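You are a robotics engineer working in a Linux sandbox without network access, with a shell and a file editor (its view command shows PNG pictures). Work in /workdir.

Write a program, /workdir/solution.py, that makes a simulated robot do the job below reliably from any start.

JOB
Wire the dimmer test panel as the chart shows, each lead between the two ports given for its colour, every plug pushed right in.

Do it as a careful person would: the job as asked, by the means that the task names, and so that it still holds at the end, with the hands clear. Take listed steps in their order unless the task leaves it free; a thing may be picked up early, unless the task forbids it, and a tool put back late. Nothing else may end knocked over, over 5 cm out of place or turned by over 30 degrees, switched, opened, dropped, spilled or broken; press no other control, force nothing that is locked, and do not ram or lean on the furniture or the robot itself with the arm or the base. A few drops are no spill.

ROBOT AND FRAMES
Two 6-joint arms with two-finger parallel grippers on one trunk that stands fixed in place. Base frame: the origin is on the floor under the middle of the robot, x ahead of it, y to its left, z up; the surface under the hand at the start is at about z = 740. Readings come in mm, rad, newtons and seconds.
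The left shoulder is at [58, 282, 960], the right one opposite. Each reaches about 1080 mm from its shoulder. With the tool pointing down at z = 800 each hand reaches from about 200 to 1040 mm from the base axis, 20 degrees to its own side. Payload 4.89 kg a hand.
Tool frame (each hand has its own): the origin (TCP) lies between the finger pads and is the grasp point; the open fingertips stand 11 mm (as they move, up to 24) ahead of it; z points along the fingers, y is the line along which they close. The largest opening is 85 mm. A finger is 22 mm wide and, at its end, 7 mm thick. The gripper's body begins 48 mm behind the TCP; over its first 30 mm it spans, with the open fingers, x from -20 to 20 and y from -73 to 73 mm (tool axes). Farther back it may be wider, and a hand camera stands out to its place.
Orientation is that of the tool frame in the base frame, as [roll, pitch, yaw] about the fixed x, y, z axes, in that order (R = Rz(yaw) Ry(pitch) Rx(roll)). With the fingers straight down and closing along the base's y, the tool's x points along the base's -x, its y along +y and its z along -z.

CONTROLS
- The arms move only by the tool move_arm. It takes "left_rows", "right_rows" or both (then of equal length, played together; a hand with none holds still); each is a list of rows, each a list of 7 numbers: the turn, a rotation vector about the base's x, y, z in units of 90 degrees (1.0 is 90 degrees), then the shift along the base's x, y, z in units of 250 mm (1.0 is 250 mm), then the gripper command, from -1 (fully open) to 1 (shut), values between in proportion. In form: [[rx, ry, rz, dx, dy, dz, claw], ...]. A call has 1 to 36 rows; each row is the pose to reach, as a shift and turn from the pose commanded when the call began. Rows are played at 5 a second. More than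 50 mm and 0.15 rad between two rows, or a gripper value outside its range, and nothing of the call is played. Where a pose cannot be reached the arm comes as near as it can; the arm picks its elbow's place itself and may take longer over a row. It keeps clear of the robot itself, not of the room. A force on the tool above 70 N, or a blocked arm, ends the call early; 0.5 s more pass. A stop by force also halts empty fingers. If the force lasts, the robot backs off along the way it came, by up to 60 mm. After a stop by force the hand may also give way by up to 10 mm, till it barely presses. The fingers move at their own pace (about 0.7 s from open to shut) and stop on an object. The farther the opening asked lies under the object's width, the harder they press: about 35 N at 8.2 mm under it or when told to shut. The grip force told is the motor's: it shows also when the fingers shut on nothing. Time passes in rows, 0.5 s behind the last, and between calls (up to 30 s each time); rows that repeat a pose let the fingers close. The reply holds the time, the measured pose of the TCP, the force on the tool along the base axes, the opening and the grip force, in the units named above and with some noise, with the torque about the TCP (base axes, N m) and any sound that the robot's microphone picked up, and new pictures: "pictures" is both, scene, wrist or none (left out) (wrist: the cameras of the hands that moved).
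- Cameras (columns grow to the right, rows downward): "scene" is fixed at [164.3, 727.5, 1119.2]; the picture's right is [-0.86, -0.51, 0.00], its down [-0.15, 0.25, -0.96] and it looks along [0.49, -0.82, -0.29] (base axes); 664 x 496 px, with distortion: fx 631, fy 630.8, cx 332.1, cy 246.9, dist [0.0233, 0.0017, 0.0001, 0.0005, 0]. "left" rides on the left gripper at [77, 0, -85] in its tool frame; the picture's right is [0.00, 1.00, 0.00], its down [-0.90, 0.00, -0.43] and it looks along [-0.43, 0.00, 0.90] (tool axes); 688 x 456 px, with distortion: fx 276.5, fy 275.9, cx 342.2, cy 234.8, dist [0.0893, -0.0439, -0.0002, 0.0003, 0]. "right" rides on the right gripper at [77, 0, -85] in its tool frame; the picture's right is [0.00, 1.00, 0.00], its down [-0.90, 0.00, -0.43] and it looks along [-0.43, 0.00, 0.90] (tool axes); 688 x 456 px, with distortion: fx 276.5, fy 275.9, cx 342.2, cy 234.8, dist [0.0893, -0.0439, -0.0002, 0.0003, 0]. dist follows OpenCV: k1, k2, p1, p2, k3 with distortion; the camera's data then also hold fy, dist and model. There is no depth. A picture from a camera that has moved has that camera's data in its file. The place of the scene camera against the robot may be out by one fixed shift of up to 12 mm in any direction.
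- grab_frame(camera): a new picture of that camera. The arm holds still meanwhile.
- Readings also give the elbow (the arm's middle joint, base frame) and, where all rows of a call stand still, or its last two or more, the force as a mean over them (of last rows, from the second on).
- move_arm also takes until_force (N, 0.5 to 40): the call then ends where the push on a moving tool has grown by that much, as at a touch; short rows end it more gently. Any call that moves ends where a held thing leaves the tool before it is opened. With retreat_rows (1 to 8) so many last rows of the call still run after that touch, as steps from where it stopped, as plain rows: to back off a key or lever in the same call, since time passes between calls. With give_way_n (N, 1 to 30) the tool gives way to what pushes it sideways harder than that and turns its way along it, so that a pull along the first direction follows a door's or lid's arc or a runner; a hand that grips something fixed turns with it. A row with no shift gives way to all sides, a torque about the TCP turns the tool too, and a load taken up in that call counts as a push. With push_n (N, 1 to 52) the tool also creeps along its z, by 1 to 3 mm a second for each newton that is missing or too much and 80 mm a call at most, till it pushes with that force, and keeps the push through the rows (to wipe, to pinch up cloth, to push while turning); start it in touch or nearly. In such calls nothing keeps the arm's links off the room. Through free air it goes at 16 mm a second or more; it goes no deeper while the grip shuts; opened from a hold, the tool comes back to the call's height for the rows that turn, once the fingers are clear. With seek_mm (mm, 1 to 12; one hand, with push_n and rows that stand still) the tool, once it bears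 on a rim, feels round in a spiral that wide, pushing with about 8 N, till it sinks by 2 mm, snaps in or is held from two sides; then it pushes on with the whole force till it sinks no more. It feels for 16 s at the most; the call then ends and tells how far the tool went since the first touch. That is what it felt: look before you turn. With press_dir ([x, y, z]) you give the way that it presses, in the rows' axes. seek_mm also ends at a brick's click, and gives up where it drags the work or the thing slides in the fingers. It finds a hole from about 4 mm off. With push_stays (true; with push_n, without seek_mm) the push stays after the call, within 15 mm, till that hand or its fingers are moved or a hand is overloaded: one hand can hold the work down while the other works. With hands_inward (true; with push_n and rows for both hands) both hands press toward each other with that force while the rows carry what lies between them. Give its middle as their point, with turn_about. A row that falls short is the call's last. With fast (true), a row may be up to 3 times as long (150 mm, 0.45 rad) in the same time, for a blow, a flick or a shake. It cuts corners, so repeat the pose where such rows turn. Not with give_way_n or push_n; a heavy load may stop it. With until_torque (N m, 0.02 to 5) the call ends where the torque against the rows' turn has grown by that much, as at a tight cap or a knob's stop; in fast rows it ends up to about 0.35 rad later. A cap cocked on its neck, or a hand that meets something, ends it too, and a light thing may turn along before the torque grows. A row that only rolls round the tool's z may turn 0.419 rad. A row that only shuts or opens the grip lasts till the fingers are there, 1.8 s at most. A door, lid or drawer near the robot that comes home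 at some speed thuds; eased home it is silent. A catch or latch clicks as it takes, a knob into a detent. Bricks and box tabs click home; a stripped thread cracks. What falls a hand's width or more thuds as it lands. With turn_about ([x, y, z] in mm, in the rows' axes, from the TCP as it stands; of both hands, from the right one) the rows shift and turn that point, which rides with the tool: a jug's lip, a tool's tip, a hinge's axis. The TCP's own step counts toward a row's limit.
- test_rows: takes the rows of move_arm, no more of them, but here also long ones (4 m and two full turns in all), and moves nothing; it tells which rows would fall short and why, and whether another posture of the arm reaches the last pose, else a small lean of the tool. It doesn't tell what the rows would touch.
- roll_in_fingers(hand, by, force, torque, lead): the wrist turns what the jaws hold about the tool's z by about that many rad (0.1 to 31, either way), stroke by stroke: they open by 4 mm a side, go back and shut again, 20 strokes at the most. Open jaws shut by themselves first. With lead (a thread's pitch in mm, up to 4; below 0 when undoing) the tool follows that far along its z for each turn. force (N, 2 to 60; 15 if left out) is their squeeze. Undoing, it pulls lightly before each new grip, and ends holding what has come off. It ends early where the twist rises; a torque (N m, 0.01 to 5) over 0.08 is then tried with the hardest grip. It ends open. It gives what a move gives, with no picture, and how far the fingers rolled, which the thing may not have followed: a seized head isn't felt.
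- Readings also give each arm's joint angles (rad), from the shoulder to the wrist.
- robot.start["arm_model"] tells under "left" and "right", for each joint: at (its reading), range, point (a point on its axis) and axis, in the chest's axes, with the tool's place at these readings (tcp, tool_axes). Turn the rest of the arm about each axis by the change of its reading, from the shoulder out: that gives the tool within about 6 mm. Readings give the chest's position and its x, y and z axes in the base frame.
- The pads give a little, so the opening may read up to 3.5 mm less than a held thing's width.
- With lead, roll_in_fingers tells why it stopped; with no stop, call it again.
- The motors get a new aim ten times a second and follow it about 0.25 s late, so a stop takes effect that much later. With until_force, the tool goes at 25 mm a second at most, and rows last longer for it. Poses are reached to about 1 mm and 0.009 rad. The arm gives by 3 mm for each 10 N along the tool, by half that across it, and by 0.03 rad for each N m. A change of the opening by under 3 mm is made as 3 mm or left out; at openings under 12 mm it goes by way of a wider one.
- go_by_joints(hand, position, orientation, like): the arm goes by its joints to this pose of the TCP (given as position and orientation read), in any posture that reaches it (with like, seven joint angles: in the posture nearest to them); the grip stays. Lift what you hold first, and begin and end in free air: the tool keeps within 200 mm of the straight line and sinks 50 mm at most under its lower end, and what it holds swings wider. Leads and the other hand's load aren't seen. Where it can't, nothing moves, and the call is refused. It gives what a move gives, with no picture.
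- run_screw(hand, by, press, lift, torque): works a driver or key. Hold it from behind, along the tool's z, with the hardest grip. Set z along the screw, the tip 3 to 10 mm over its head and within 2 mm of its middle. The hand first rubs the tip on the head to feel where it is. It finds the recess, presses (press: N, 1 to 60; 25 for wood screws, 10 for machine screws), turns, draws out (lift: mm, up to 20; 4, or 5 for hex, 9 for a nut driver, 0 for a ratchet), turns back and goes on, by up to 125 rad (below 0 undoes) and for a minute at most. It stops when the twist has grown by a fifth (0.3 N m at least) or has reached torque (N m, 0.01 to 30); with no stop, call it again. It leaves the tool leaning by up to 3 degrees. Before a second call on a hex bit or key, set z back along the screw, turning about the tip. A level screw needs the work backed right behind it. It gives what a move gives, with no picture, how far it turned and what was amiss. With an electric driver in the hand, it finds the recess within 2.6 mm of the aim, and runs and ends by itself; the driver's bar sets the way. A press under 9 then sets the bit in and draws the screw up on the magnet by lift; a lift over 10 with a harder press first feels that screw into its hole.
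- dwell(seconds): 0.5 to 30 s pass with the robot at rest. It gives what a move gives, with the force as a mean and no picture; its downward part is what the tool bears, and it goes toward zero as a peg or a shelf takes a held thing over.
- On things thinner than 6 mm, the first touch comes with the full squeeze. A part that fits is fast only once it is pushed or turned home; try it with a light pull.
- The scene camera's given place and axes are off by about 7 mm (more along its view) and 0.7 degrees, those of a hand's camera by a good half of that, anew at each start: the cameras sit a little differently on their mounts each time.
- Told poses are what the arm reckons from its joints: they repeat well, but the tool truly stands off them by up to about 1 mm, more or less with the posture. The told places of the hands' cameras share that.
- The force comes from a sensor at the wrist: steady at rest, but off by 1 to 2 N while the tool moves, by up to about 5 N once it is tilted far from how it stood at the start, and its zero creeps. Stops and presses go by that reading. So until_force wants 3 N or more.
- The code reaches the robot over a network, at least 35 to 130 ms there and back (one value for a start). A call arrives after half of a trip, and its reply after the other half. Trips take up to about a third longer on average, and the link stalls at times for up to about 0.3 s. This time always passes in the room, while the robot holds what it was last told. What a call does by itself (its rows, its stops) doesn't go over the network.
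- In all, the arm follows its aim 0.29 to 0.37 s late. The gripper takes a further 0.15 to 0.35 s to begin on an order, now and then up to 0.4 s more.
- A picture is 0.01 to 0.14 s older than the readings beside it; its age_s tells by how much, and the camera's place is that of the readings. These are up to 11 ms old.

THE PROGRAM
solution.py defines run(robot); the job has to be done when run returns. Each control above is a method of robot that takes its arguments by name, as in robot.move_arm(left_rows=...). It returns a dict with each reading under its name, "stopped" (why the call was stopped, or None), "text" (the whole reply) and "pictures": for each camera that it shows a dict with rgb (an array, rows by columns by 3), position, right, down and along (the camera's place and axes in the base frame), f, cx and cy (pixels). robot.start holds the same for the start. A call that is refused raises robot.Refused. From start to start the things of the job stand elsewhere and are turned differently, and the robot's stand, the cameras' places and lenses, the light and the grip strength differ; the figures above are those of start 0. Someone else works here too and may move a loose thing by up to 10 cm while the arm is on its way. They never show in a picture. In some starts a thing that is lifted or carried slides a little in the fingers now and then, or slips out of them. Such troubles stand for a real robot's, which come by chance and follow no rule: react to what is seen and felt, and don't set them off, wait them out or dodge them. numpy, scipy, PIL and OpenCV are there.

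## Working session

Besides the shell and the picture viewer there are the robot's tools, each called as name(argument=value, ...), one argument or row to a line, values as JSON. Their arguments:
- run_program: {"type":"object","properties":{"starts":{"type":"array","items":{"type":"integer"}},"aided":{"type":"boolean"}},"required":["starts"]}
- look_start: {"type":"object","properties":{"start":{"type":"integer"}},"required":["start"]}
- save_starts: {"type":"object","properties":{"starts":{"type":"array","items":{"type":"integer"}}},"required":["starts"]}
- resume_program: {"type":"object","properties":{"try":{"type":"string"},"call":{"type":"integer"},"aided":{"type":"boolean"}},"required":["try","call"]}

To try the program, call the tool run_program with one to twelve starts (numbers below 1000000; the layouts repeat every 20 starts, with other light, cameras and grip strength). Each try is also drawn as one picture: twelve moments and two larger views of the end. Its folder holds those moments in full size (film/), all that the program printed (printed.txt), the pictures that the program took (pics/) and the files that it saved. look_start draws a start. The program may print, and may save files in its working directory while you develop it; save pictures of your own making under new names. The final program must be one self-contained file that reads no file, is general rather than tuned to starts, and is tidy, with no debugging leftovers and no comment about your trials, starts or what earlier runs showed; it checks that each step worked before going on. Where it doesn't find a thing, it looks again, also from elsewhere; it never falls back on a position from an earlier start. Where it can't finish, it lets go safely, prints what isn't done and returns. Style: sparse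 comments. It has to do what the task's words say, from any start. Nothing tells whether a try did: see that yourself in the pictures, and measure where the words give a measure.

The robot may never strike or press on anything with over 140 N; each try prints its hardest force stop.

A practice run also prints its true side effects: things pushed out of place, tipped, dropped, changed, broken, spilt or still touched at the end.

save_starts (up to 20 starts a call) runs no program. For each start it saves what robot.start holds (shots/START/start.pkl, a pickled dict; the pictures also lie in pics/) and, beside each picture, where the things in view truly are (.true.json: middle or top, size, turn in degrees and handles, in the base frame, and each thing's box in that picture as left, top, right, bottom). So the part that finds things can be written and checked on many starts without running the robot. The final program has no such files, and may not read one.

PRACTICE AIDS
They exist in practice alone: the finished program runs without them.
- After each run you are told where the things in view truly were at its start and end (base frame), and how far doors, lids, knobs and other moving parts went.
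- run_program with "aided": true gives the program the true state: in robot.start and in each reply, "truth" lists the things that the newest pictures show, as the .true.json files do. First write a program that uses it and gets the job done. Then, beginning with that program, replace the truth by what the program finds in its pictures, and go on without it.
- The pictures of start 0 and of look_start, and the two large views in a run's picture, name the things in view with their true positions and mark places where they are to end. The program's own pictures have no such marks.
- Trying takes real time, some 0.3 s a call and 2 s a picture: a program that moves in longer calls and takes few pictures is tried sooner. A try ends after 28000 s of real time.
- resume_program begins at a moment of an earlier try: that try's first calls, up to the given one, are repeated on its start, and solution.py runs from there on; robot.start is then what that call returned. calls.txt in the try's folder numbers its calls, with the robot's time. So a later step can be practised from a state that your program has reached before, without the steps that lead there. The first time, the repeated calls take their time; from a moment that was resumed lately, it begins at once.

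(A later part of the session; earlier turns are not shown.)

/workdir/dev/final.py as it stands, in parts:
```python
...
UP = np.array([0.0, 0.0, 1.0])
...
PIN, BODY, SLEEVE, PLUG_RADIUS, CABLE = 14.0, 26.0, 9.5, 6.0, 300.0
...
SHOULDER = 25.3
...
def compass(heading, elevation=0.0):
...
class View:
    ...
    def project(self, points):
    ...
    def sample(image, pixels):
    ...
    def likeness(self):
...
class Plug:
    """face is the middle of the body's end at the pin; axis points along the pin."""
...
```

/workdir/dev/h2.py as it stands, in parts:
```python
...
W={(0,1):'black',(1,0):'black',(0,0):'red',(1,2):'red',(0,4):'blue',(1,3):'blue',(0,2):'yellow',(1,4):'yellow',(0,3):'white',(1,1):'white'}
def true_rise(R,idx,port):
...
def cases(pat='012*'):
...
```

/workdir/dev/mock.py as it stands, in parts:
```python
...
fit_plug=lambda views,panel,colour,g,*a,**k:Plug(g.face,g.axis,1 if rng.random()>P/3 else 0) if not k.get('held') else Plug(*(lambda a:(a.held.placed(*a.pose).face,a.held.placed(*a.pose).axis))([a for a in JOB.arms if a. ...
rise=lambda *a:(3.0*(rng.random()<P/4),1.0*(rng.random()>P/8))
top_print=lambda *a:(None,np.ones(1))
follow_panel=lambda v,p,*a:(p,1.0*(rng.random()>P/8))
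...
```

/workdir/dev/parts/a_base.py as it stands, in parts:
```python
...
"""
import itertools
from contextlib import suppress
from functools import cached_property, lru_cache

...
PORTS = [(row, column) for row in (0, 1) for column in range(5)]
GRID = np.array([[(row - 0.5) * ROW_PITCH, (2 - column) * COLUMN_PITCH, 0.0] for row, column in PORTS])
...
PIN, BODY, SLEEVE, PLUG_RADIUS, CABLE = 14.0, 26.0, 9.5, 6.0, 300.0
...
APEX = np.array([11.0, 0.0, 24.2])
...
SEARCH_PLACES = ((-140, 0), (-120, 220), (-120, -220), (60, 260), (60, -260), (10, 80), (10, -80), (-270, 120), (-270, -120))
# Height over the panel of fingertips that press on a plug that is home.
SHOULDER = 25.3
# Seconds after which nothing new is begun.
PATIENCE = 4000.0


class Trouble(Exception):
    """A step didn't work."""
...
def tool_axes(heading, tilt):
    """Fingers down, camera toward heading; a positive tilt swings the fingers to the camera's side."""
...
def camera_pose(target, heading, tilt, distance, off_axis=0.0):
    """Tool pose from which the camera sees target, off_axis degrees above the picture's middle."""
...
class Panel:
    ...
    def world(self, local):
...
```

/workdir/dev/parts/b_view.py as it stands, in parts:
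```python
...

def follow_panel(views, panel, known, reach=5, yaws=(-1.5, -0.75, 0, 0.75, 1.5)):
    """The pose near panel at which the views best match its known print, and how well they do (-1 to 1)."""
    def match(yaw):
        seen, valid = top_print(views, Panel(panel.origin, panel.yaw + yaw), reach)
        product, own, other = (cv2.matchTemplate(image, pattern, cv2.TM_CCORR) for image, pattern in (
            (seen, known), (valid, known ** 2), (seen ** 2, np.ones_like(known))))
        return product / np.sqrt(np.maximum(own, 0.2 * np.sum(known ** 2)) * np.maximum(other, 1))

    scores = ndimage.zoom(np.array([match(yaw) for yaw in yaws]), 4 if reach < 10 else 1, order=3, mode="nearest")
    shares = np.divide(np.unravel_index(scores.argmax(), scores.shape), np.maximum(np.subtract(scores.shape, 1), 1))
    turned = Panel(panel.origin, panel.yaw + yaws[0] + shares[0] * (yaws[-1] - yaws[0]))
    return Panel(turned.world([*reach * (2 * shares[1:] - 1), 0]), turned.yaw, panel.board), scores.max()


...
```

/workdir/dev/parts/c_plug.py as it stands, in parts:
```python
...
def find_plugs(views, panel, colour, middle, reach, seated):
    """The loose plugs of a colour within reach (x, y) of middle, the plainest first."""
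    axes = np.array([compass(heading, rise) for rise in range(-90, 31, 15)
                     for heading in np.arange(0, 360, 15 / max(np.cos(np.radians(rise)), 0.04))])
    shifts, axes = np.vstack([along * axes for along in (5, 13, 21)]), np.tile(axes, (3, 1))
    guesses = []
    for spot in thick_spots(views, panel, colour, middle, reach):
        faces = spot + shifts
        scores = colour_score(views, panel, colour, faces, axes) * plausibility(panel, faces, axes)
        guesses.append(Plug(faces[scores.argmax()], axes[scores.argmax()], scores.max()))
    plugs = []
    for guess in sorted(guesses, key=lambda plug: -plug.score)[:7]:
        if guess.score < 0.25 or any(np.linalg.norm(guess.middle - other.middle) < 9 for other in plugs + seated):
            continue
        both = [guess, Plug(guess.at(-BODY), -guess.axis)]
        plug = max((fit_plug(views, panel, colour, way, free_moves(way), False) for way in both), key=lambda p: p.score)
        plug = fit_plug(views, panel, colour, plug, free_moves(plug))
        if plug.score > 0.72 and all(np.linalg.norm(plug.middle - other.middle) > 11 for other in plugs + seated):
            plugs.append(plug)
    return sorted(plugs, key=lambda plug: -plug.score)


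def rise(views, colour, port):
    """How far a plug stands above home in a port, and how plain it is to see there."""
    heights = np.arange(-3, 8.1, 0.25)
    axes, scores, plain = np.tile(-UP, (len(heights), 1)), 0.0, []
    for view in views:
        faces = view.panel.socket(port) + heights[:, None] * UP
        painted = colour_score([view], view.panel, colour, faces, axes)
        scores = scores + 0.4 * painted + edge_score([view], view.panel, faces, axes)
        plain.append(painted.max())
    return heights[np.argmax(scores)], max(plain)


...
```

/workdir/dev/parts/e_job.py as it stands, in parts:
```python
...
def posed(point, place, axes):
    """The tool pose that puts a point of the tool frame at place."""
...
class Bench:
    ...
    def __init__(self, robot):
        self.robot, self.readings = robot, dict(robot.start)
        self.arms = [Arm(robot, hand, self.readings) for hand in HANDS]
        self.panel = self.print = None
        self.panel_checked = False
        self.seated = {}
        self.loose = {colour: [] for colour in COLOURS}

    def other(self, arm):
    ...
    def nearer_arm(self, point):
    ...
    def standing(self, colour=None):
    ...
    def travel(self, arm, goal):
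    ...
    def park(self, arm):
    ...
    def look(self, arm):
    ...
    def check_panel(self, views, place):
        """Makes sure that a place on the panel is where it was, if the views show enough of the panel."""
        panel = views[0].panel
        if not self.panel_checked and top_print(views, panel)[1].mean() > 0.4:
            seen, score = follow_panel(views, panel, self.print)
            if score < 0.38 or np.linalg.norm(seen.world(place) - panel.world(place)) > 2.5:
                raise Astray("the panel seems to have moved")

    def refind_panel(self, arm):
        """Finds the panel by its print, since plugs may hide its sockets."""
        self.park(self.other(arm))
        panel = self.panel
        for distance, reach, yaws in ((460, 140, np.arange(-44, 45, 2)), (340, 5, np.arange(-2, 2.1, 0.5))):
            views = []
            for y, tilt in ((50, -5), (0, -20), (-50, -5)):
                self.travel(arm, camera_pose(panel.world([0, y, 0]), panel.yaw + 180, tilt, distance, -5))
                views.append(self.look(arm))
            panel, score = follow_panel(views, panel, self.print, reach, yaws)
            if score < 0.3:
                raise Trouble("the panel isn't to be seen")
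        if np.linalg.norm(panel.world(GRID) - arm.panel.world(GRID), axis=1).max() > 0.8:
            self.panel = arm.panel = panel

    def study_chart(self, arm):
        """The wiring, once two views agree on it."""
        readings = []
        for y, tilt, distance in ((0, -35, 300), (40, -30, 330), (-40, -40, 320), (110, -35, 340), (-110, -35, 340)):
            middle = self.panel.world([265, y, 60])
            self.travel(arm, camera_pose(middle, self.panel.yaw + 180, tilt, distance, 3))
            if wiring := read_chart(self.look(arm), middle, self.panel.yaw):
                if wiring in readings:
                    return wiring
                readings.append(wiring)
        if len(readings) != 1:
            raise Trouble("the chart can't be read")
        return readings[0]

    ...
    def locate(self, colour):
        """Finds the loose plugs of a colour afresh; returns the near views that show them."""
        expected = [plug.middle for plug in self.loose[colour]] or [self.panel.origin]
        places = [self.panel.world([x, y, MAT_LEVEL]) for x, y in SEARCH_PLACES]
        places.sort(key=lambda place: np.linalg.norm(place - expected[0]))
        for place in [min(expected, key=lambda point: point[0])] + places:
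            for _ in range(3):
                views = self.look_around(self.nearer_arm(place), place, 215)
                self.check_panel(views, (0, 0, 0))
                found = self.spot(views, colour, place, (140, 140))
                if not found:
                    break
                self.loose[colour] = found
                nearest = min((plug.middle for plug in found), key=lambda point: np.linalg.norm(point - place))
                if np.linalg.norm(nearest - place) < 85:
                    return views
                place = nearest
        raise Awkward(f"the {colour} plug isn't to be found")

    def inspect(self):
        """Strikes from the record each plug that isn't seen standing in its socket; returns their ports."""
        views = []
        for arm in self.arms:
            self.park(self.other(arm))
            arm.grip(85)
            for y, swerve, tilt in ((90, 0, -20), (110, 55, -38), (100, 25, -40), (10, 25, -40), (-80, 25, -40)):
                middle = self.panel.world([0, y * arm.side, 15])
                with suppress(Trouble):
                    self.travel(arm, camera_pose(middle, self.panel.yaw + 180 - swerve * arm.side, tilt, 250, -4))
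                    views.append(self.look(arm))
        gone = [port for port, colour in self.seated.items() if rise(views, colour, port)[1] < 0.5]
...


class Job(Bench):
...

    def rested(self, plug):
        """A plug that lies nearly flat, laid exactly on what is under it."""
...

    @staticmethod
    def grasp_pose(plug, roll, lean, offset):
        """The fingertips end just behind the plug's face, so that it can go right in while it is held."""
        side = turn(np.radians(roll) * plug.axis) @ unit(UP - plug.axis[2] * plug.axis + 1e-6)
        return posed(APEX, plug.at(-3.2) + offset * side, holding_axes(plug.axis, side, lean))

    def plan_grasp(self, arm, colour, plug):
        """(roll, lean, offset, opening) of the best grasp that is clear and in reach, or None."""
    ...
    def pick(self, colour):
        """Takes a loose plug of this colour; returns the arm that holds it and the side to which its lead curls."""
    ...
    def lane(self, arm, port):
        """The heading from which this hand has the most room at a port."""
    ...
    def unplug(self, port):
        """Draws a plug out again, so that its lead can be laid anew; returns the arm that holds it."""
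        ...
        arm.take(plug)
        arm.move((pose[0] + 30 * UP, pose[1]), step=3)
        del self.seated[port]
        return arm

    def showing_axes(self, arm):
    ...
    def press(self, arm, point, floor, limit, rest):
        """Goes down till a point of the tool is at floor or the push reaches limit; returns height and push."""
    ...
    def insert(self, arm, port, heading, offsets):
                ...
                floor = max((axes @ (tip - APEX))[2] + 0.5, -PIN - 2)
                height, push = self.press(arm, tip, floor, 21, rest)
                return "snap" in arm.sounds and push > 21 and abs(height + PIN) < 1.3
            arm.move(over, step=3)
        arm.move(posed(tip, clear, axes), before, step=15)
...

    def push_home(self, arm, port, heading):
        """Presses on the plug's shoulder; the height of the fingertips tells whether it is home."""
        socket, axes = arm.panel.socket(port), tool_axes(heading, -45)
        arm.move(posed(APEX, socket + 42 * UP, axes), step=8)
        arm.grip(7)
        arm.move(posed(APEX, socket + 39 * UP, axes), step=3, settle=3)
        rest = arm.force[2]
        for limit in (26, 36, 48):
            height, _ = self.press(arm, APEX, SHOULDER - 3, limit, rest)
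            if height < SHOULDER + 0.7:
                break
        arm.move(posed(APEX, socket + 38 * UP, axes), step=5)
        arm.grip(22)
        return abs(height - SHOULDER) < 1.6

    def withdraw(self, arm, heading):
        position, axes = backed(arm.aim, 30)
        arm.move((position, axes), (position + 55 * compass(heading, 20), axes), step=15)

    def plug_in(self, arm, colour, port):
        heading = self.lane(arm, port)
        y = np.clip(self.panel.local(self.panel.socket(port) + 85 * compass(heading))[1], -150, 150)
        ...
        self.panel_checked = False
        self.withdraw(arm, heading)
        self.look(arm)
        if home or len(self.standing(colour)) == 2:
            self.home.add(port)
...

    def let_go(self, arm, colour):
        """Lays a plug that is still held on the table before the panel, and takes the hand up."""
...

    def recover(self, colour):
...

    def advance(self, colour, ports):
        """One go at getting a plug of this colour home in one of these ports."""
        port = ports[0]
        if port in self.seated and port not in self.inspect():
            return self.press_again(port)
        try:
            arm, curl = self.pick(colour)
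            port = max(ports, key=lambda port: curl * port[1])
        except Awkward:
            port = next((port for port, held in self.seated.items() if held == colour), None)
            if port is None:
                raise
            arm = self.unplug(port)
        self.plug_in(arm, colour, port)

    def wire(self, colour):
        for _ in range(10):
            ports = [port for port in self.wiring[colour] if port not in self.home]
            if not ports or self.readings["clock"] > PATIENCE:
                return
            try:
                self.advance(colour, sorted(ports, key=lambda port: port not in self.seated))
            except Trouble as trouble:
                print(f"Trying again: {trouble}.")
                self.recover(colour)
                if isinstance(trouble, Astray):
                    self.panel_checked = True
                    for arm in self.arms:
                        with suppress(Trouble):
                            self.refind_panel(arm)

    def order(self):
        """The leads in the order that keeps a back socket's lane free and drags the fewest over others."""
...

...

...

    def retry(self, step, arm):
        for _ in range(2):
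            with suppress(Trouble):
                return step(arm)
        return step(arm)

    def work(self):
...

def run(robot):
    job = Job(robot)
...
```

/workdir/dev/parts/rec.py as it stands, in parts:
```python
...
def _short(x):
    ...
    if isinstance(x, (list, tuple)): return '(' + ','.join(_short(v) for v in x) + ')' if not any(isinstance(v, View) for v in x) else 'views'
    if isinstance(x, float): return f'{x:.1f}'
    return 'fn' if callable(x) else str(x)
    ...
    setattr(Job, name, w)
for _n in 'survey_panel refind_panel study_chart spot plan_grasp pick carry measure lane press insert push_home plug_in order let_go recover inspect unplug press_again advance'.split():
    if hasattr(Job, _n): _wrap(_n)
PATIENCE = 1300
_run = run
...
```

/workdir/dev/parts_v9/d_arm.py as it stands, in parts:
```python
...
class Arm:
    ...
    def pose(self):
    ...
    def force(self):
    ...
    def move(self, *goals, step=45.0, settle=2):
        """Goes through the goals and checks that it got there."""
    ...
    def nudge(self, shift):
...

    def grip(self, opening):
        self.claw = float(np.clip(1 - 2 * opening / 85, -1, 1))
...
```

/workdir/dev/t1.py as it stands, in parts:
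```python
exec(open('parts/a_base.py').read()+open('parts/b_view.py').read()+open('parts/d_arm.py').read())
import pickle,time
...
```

```bash
cd /workdir/dev; rm -rf parts_v12; cp -r parts parts_v12; python3 - <<'EOF'
import re
p='parts/c_plug.py'; s=open(p).read()
i=s.index('def rise(views')
s=s[:i]+'''def presence(views, colour, port):
    """About 1 where a plug of this colour hides both the socket's dark disc and what is behind it."""
    heights, shares = np.array([(2, 3.5, 5), (14, 18, 22)]), []
    for view in views:
        pixels = view.project(view.panel.socket(port) + heights[..., None] * UP)
        if view.sample(view.clear, pixels).min() > 0.99:
            shares.append(view.sample(view.likeness[colour], pixels).mean(1).min())
    return np.percentile(shares, 60) if shares else 1.0


def rise(views, port):
    """How far the plug in a port stands above home, from the edges of its foot and its shoulder."""
    heights, scores = np.arange(-3, 9, 0.25), 0.0
    for view in views:
        socket = view.panel.socket(port)
        sight = view.position - socket
        facing = np.degrees(np.arctan2(sight[1], sight[0]))
        for level, angles in ((0, (-35, 0, 35)), (SHOULDER, (-30, 0, 30)), (SHOULDER, (-125, 125))):
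            rim = socket + PLUG_RADIUS * np.array([compass(facing + angle) for angle in angles])
            pixels = view.project(rim + np.add.outer((level + 1, level - 1), heights)[..., None, None] * UP)
            above, below = colours = view.sample(view.rgb, pixels)
            steps = (above - below) / (colours.mean() + 30)
            # The near rims are lighter above than below; the far rim may be either.
            edges = np.maximum(steps.max(-1), 0) if 0 in angles else np.linalg.norm(steps, axis=-1)
            clear = view.sample(view.clear, pixels).min((0, 1)) > 0.99
            scores = scores + (np.sqrt(edges + 0.01) * clear).mean(1) / np.linalg.norm(sight)
    return heights[np.argmax(scores)]


'''
s=s.replace('plug.score > 0.72','plug.score > 0.82')
open(p,'w').write(s)
EOF
cat > h5.py <<'EOF'
exec(open('h2.py').read().split("if __name__")[0])
cache={}; res={}
for R,kind,idx,port in cases(sys.argv[1]):
    if kind!='insp': continue
    if (R.dir,idx[0]) not in cache: cache={(R.dir,idx[0]):[R.view(i) for i in idx]}
    views=cache[R.dir,idx[0]]; z=true_rise(R,idx+[idx[-1]+1][:len(R.log)-idx[-1]-1]+list(range(idx[0]-1,0,-1)),port)
    res.setdefault((W[port],port),[]).append(f"{z if z is not None else -9:.0f}:{rise(views,port):.1f}/{presence(views,W[port],port):.2f}")
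for k,v in sorted(res.items()): print(*k,' '.join(v))
EOF
python3 h5.py '012*'; python3 sm.py '012*'; grep -A1 refind ../runs/012_start17/log.txt; grep -A1 survey_panel ../runs/012_start17/log.txt
```

```text
black (0, 1) 0:-0.8/1.00 0:-0.8/1.00 0:-0.8/1.00 0:-0.8/1.00 0:-0.2/1.00 0:-0.2/1.00 0:-0.2/1.00
black (1, 0) 0:-1.0/1.00 0:-0.8/1.00 0:-0.8/1.00 0:-0.2/1.00 4:4.2/1.00 99:5.8/0.94 0:-0.5/1.00
blue (0, 4) 0:0.2/1.00 0:0.0/1.00 0:0.0/1.00 0:-0.2/1.00 0:0.2/1.00 99:8.8/0.74 0:-0.2/1.00
blue (1, 3) 0:0.0/1.00 0:-0.2/1.00 0:-0.2/1.00 0:-0.2/1.00 0:0.0/1.00 0:0.0/1.00 0:-0.5/1.00
red (0, 0) 0:-0.2/1.00 0:0.0/1.00 0:-0.2/1.00 0:-0.5/1.00 0:0.0/1.00 0:0.0/1.00 0:0.0/1.00
red (1, 2) 0:-0.2/1.00 0:-0.2/1.00 0:-0.5/1.00 0:-0.5/1.00 0:0.0/1.00 0:0.0/1.00 0:-0.5/1.00
white (0, 3) 0:0.2/1.00 0:0.2/1.00 0:0.0/1.00 0:0.0/1.00 0:0.2/1.00 0:0.2/1.00 0:0.0/1.00
white (1, 1) 0:0.2/1.00 0:0.2/1.00 4:3.5/0.99 0:-0.2/1.00 0:0.5/1.00 0:0.2/1.00 0:0.0/1.00
yellow (0, 2) 4:4.2/1.00 0:0.2/1.00 0:0.0/1.00 0:0.0/1.00 0:0.5/1.00 0:0.2/1.00 0:0.0/1.00
yellow (1, 4) 0:0.5/1.00 0:0.5/1.00 0:0.0/1.00 0:0.0/1.00 0:0.2/1.00 0:0.2/1.00 0:0.0/1.00
== 012_start10
368s c159-170 inse r (0,2) F ['-9.8,21.6'] 22.5/3 18.4/7 17.0/15 16.0/19 15.9/20
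439s c191-201 inse r (1,3) F ['-10.5,21.8'] 23.1/2 18.5/6 16.9/15 16.4/18 15.4/19
   [stop] 448.9 stopped in row 2 (right hand): the held thing left the tool; the commanded pose is now the measured one
462s c204-214 push r (1,3) T ['25.9,27.0'] 39.6/4 39.3/17 SNAP 35.3/17 35.2/26
842s c373-395 p83-93 inspect() -> ((0,3))
871s c398-409 push l (0,2) T ['25.2,28.1'] 39.8/18 SNAP 35.6/20 35.4/27 35.4/29
901s c411-433 p94-104 inspect() -> ()
real time 2316 cpu 59
== 012_start17
277s c121-125 p38-39 measure(left,yellow,(1,4)) TROUBLE the panel seems to have moved
321s c136-148 p39-45 refind_panel(left) -> None
344s c148-161 p45-51 refind_panel(right) -> None
687s c309-318 inse l (0,3) F ['-9.2,21.6'] 20.9/8 17.1/12 15.9/21 15.1/23 15.0/24
   [stop] 697.4 stopped in row 2 (left hand): the held thing left the tool; the commanded pose is now the measured one
712s c321-332 push l (0,3) T ['24.3,27.3'] 39.9/18 SNAP 35.3/19 35.1/27 35.1/29
772s c351-360 inse l (1,1) F ['-8.8,21.4'] 21.5/9 20.7/10 17.1/16 16.0/21 15.2/24
945s c425-447 p100-110 inspect() -> ((0,3))
974s c450-461 push l (1,1) T ['24.3,27.3'] 39.3/17 SNAP 35.2/20 35.0/28 35.0/30
1004s c463-485 p111-121 inspect() -> ()
real time 2580 cpu 80
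== 012_start19
301s c125-140 inse l (1,4) F ['-14.7,23.1'] 11.3/20 10.9/20 10.0/20 8.9/20 8.9/23
327s c143-154 push l (1,4) T ['25.8,28.4'] 39.7/15 SNAP 35.4/18 35.3/24 35.2/28
469s c205-220 inse r (1,3) F ['-15.7,21.1'] 14.5/20 SNAP 11.4/16 10.1/20 8.9/20
   [stop] 479.4 stopped in row 2 (right hand): the held thing left the tool; the commanded pose is now the measured one
493s c223-233 push r (1,3) T ['25.5,26.3'] 42.3/-1 36.3/-1 34.9/10 34.6/22 34.5/26
553s c252-261 inse r (0,4) F ['-12.4,22.2'] 19.9/2 15.8/7 SNAP 11.5/10 11.2/21
632s c283-295 inse l (0,3) F ['-15.4,21.7'] 12.1/15 SNAP 9.9/17 9.8/20 9.2/21
656s c298-309 push l (0,3) T ['25.8,27.5'] 37.2/0 35.6/10 35.3/22 35.2/26 35.1/28
795s c360-373 inse l (0,1) F ['-14.9,21.3'] 13.3/20 12.7/20 11.3/20 10.9/21 9.5/21
820s c376-387 push l (0,1) T ['25.9,27.9'] 39.6/19 SNAP 35.4/18 35.3/26 35.2/28
882s c406-415 inse l (1,0) F ['-10.0,21.7'] 24.6/-1 22.9/3 18.7/7 16.6/16 16.0/20
917s c418-440 p86-96 inspect() -> ((0,3))
937s c442-450 push r (0,4) F ['20.4,-0.8'] 42.2/-1 36.8/-1 29.5/-1
968s c456-465 push l (1,0) F ['22.1,14.2'] 43.5/-1 36.9/-1 36.4/10 31.5/13
1001s c467-489 p98-108 inspect() -> ()
real time 2710 cpu 60
== 012_start3
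822s c363-385 p85-95 inspect() -> ((0,3))
real time 2047 cpu 58
321s c136-148 p39-45 refind_panel(left) -> None
    [597.59, 2.58, 786.07] -0.03
344s c148-161 p45-51 refind_panel(right) -> None
    [597.41, 2.93, 786.07] 0.25
21s c0-15 p0-7 survey_panel(left) -> None
    [598.18, 2.8, 785.58] 0.0
--
67s c25-40 p12-19 survey_panel(right) -> None
    [598.48, 2.93, 786.07] 0.14
```

```bash
cd /workdir/dev; python3 - <<'EOF'
def sub(p,a,b):
    s=open(p).read(); assert s.count(a)==1,(a,s.count(a)); open(p,'w').write(s.replace(a,b))
def between(p,a,b,new):
    s=open(p).read(); i=s.index(a); j=s.index(b,i); open(p,'w').write(s[:i]+new+s[j:])
D='parts/d_arm.py'; E='parts/e_job.py'; A='parts/a_base.py'; B='parts/b_view.py'
sub(D,'''    def grip(self, opening):''','''    def relax(self):
        """Takes off all but a light push downward."""
        self.nudge(max(self.pose[0][2] - self.aim[0][2] - 1, 0) * UP)

    def grip(self, opening):''')
sub(A,'import itertools\n','import itertools\nfrom collections import Counter\n')
sub(A,'''# Height over the panel of fingertips that press on a plug that is home.''','''# Height over the panel of the shoulder of a plug that is home.''')
sub(B,'reach=5, yaws','reach=7, yaws')
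sub(E,'''        self.seated = {}
''','''        self.seated, self.home = {}, set()
''')
sub(E,"panel.world(place)) > 2.5:","panel.world(place)) > 5:")
between(E,'    def refind_panel','    def study_chart','''    def refind_panel(self, arm):
        """Finds the panel by its print, since plugs may hide its sockets."""
        self.park(self.other(arm))
        panel = self.panel
        for distance, reach, yaws in ((460, 140, np.arange(-44, 45, 2)), (340, 5, np.arange(-2, 2.1, 0.5))):
            views = []
            for y, tilt in ((50, -5), (0, -20), (-50, -5)):
                self.travel(arm, camera_pose(panel.world([0, y, 0]), panel.yaw + 180, tilt, distance, -5))
                views.append(self.look(arm))
            panel, score = follow_panel(views, panel, self.print, reach, yaws)
            if score < 0.3:
                raise Trouble("the panel isn't to be seen")
        if np.linalg.norm(panel.world(GRID) - arm.panel.world(GRID), axis=1).max() > 1.6:
            self.panel = arm.panel = panel

    def verify_panel(self):
        self.panel_checked = True
        for arm in self.arms:
            with suppress(Trouble):
                self.refind_panel(arm)

''')
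between(E,'    def inspect(self)','    def rested','''    def plug_heights(self):
        """{port: how far its plug stands above home}, infinite where it isn't seen standing."""
        views = []
        for arm in self.arms:
            for y, swerve, tilt in ((90, 0, -20), (110, 55, -38), (100, 25, -40), (10, 25, -40), (-80, 25, -40)):
                middle = self.panel.world([0, y * arm.side, 15])
                with suppress(Trouble):
                    self.park(self.other(arm))
                    arm.grip(85)
                    self.travel(arm, camera_pose(middle, self.panel.yaw + 180 - swerve * arm.side, tilt, 250, -4))
                    views.append(self.look(arm))
        if len(views) < 4:
            raise Trouble("there is no place to look from")
        return {port: rise(views, port) if presence(views, colour, port) > 0.8 else np.inf
                for port, colour in self.seated.items()}

    def inspect(self):
        """Sees which plugs are home, and strikes those from the record that have left their sockets."""
        heights = self.plug_heights()
        if max(heights.values(), default=0) > LOOSE and not self.panel_checked:
            self.verify_panel()
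            heights = self.plug_heights()
        self.home = {port for port, height in heights.items() if height < PROUD}
        gone = [port for port, height in heights.items() if height > LOOSE]
        for port in gone:
            self.loose[self.seated.pop(port)].append(Plug(self.panel.socket(port) + 6 * UP, compass(180)))
        return gone


class Job(Bench):
    def __init__(self, robot):
        super().__init__(robot)
        self.wiring = {}
        self.vain_pushes = Counter()

''')
sub(A,'''SHOULDER = 25.3
''','''SHOULDER = 25.3
# How far above home a plug stands when it hasn't latched, and when its socket no longer holds it.
PROUD, LOOSE = 1.7, 5.4
''')
sub(E,'''        arm.move((pose[0] + 30 * UP, pose[1]), step=3)
        del self.seated[port]
''','''        arm.move((pose[0] + 30 * UP, pose[1]), step=3)
        del self.seated[port]
        arm.move((arm.aim[0] + 85 * compass(heading, 7), pose[1]), step=12)
''')
sub(E,'''                height, push = self.press(arm, tip, floor, 21, rest)
                return "snap" in arm.sounds and push > 21 and abs(height + PIN) < 1.3
''','''                push = self.press(arm, tip, floor, 21, rest)[1]
                arm.relax()
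                return "snap" in arm.sounds and push > 21
''')
between(E,'    def push_home','    def withdraw','''    def push_home(self, arm, port, heading):
        """Presses on the plug's shoulder; the height of the fingertips tells whether it is home."""
        socket, axes = arm.panel.socket(port), tool_axes(heading, -45)
        for _ in range(3):
            arm.move(posed(APEX, socket + 42 * UP, axes), step=8)
            arm.grip(7)
            arm.move(posed(APEX, socket + 39 * UP, axes), step=3, settle=3)
            rest = arm.force[2]
            for limit in (26, 36, 48):
                height, _ = self.press(arm, APEX, SHOULDER - 3, limit, rest)
                if height < SHOULDER + 0.9:
                    break
            slid_over = arm.opening > 10 or height < SHOULDER - 1.6
            arm.relax()
            arm.grip(22)
            if not slid_over:
                break
        arm.move(posed(APEX, socket + 38 * UP, axes), step=5)
        return abs(height - SHOULDER) < 1.6

''')
between(E,'''        self.withdraw(arm, heading)
        self.look(arm)
        if home''','    def let_go','''        self.vain_pushes[port] = 0
        self.finish(arm, port, heading, home)

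    def finish(self, arm, port, heading, home):
        """Presses a plug that hasn't snapped home and leaves it; has a look where that isn't felt to work."""
        home = home or self.push_home(arm, port, heading)
        self.withdraw(arm, heading)
        if home:
            self.home.add(port)
        else:
            self.vain_pushes[port] += 1
            self.inspect()

    def press_again(self, port):
        arm = self.nearer_arm(self.panel.socket(port))
        heading = self.lane(arm, port)
        self.park(self.other(arm))
        arm.grip(22)
        self.travel(arm, posed(APEX, arm.panel.socket(port) + 42 * UP + 80 * compass(heading, 15), tool_axes(heading, -45)))
        self.finish(arm, port, heading, False)

''')
between(E,'    def advance','    def order','''    def advance(self, colour, ports):
        """One go at getting a plug of this colour home in one of these ports."""
        port, empty = ports[0], [port for port in ports if port not in self.seated]
        if empty:
            try:
                arm, curl = self.pick(colour)
                return self.plug_in(arm, colour, max(empty, key=lambda port: curl * port[1]))
            except Awkward:
                port = next((port for port, held in self.seated.items() if held == colour), None)
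                if port is None or port in self.inspect():
                    raise
        elif self.vain_pushes[port] < 3:
            return self.press_again(port)
        return self.plug_in(self.unplug(port), colour, port)

    def wire(self, colour):
        for _ in range(10):
            ports = [port for port in self.wiring[colour] if port not in self.home]
            if not ports or self.readings["clock"] > PATIENCE:
                return
            try:
                self.advance(colour, ports)
            except Trouble as trouble:
                print(f"Trying again: {trouble}.")
                self.recover(colour)
                if isinstance(trouble, Astray):
                    self.verify_panel()

''')
between(E,'''        for _ in range(3):
            for colour in order:''','def run(robot)','''        for _ in range(5):
            for colour in order:
                self.wire(colour)
            self.retry(self.inspect)
            if len(self.home) == len(PORTS) or self.readings["clock"] > PATIENCE:
                break


''')
sub(E,'''    def retry(self, step, arm):
        for _ in range(2):
            with suppress(Trouble):
                return step(arm)
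        return step(arm)
''','''    @staticmethod
    def retry(step, *arguments):
        for _ in range(2):
            with suppress(Trouble):
                return step(*arguments)
        return step(*arguments)
''')
sub('mock.py',"rise=lambda *a:(3.0*(rng.random()<P/4),1.0*(rng.random()>P/8))","rise=lambda *a:3.0*(rng.random()<P/4)\npresence=lambda *a:1.0*(rng.random()>P/8)")
sub('parts/rec.py',"press_again advance'.split()","press_again advance plug_heights'.split()")
sub('parts/rec.py',"PATIENCE = 1300","PATIENCE = 1800")
sub('parts/rec.py',"    if isinstance(x, float)","    if isinstance(x, dict) and x and isinstance(next(iter(x)), tuple): return ' '.join(f'{k[0]}{k[1]}:{v:.1f}' for k, v in x.items())\n    if isinstance(x, float)")
EOF
sh build.sh; nproc; for s in 0 1 2 3; do (timeout 500 python3 mock.py $s $(python3 -c "print([0,0.1,0.2,0.3][$s])") > /tmp/mock$s.out 2>&1 &) ; done; sleep 150; for s in 0 1 2 3; do echo == $s; tail -n 3 /tmp/mock$s.out; grep -c . /tmp/m$s/log.txt; grep -E '!!!|Traceback' /tmp/m$s/log.txt | head -5; tail -n 1 /tmp/m$s/log.txt; done
```

```text
2
== 0
All leads are wired as the chart shows.
317
!!! CLOSE right [554.  131.  806.9] -2 148 ['nudge', 'relax', 'insert']
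!!! CLOSE right [602.    3.  806.9] -2 124 ['nudge', 'relax', 'insert']
!!! CLOSE left [ 600.  -125.   806.9] -2 125 ['nudge', 'relax', 'insert']
!!! CLOSE right [ 602.  -125.   807.2] -2 124 ['nudge', 'relax', 'insert']
!!! CLOSE right [556.    3.  806.9] -2 148 ['nudge', 'relax', 'insert']
real time 59 cpu 30
== 1
Trying again: the panel seems to have moved.
All leads are wired as the chart shows.
298
!!! CLOSE right [604.   81.  806.9] -2 148 ['nudge', 'relax', 'insert']
!!! CLOSE right [652.1 -47.  806.9] -2 124 ['nudge', 'relax', 'insert']
!!! CLOSE left [ 650.  -175.   806.9] -2 125 ['nudge', 'relax', 'insert']
!!! CLOSE right [ 652.  -175.   807.2] -2 124 ['nudge', 'relax', 'insert']
!!! CLOSE right [606.  -47.  806.9] -2 148 ['nudge', 'relax', 'insert']
real time 60 cpu 31
== 2
Trying again: the plug has slipped out of the right hand.
Trying again: the panel seems to have moved.
All leads are wired as the chart shows.
447
!!! CLOSE left [556.  131.  806.9] -2 148 ['nudge', 'relax', 'insert']
!!! CLOSE left [602.    3.  806.9] -2 124 ['nudge', 'relax', 'insert']
!!! CLOSE left [ 600.  -125.   806.9] -2 125 ['nudge', 'relax', 'insert']
!!! CLOSE right [ 602.  -125.   803.9] -5 121 ['nudge', 'relax', 'insert']
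!!! CLOSE right [ 602.  -125.   806.9] -2 124 ['nudge', 'relax', 'insert']
real time 74 cpu 45
== 3
Trying again: the white plug isn't to be seen in the fingers.
Trying again: the white plug isn't to be seen in the fingers.
Not wired: black, red, white.
529
!!! CLOSE right [604.   81.  806.9] -2 148 ['nudge', 'relax', 'insert']
!!! CLOSE right [653.1 -47.  803.6] -5 121 ['nudge', 'relax', 'insert']
!!! CLOSE right [653.1 -47.  806.8] -2 124 ['nudge', 'relax', 'insert']
!!! CLOSE right [653.1 -47.  806.8] -2 124 ['nudge', 'relax', 'insert']
!!! CLOSE right [653.1 -47.  806.8] -2 124 ['nudge', 'relax', 'insert']
real time 93 cpu 63
```

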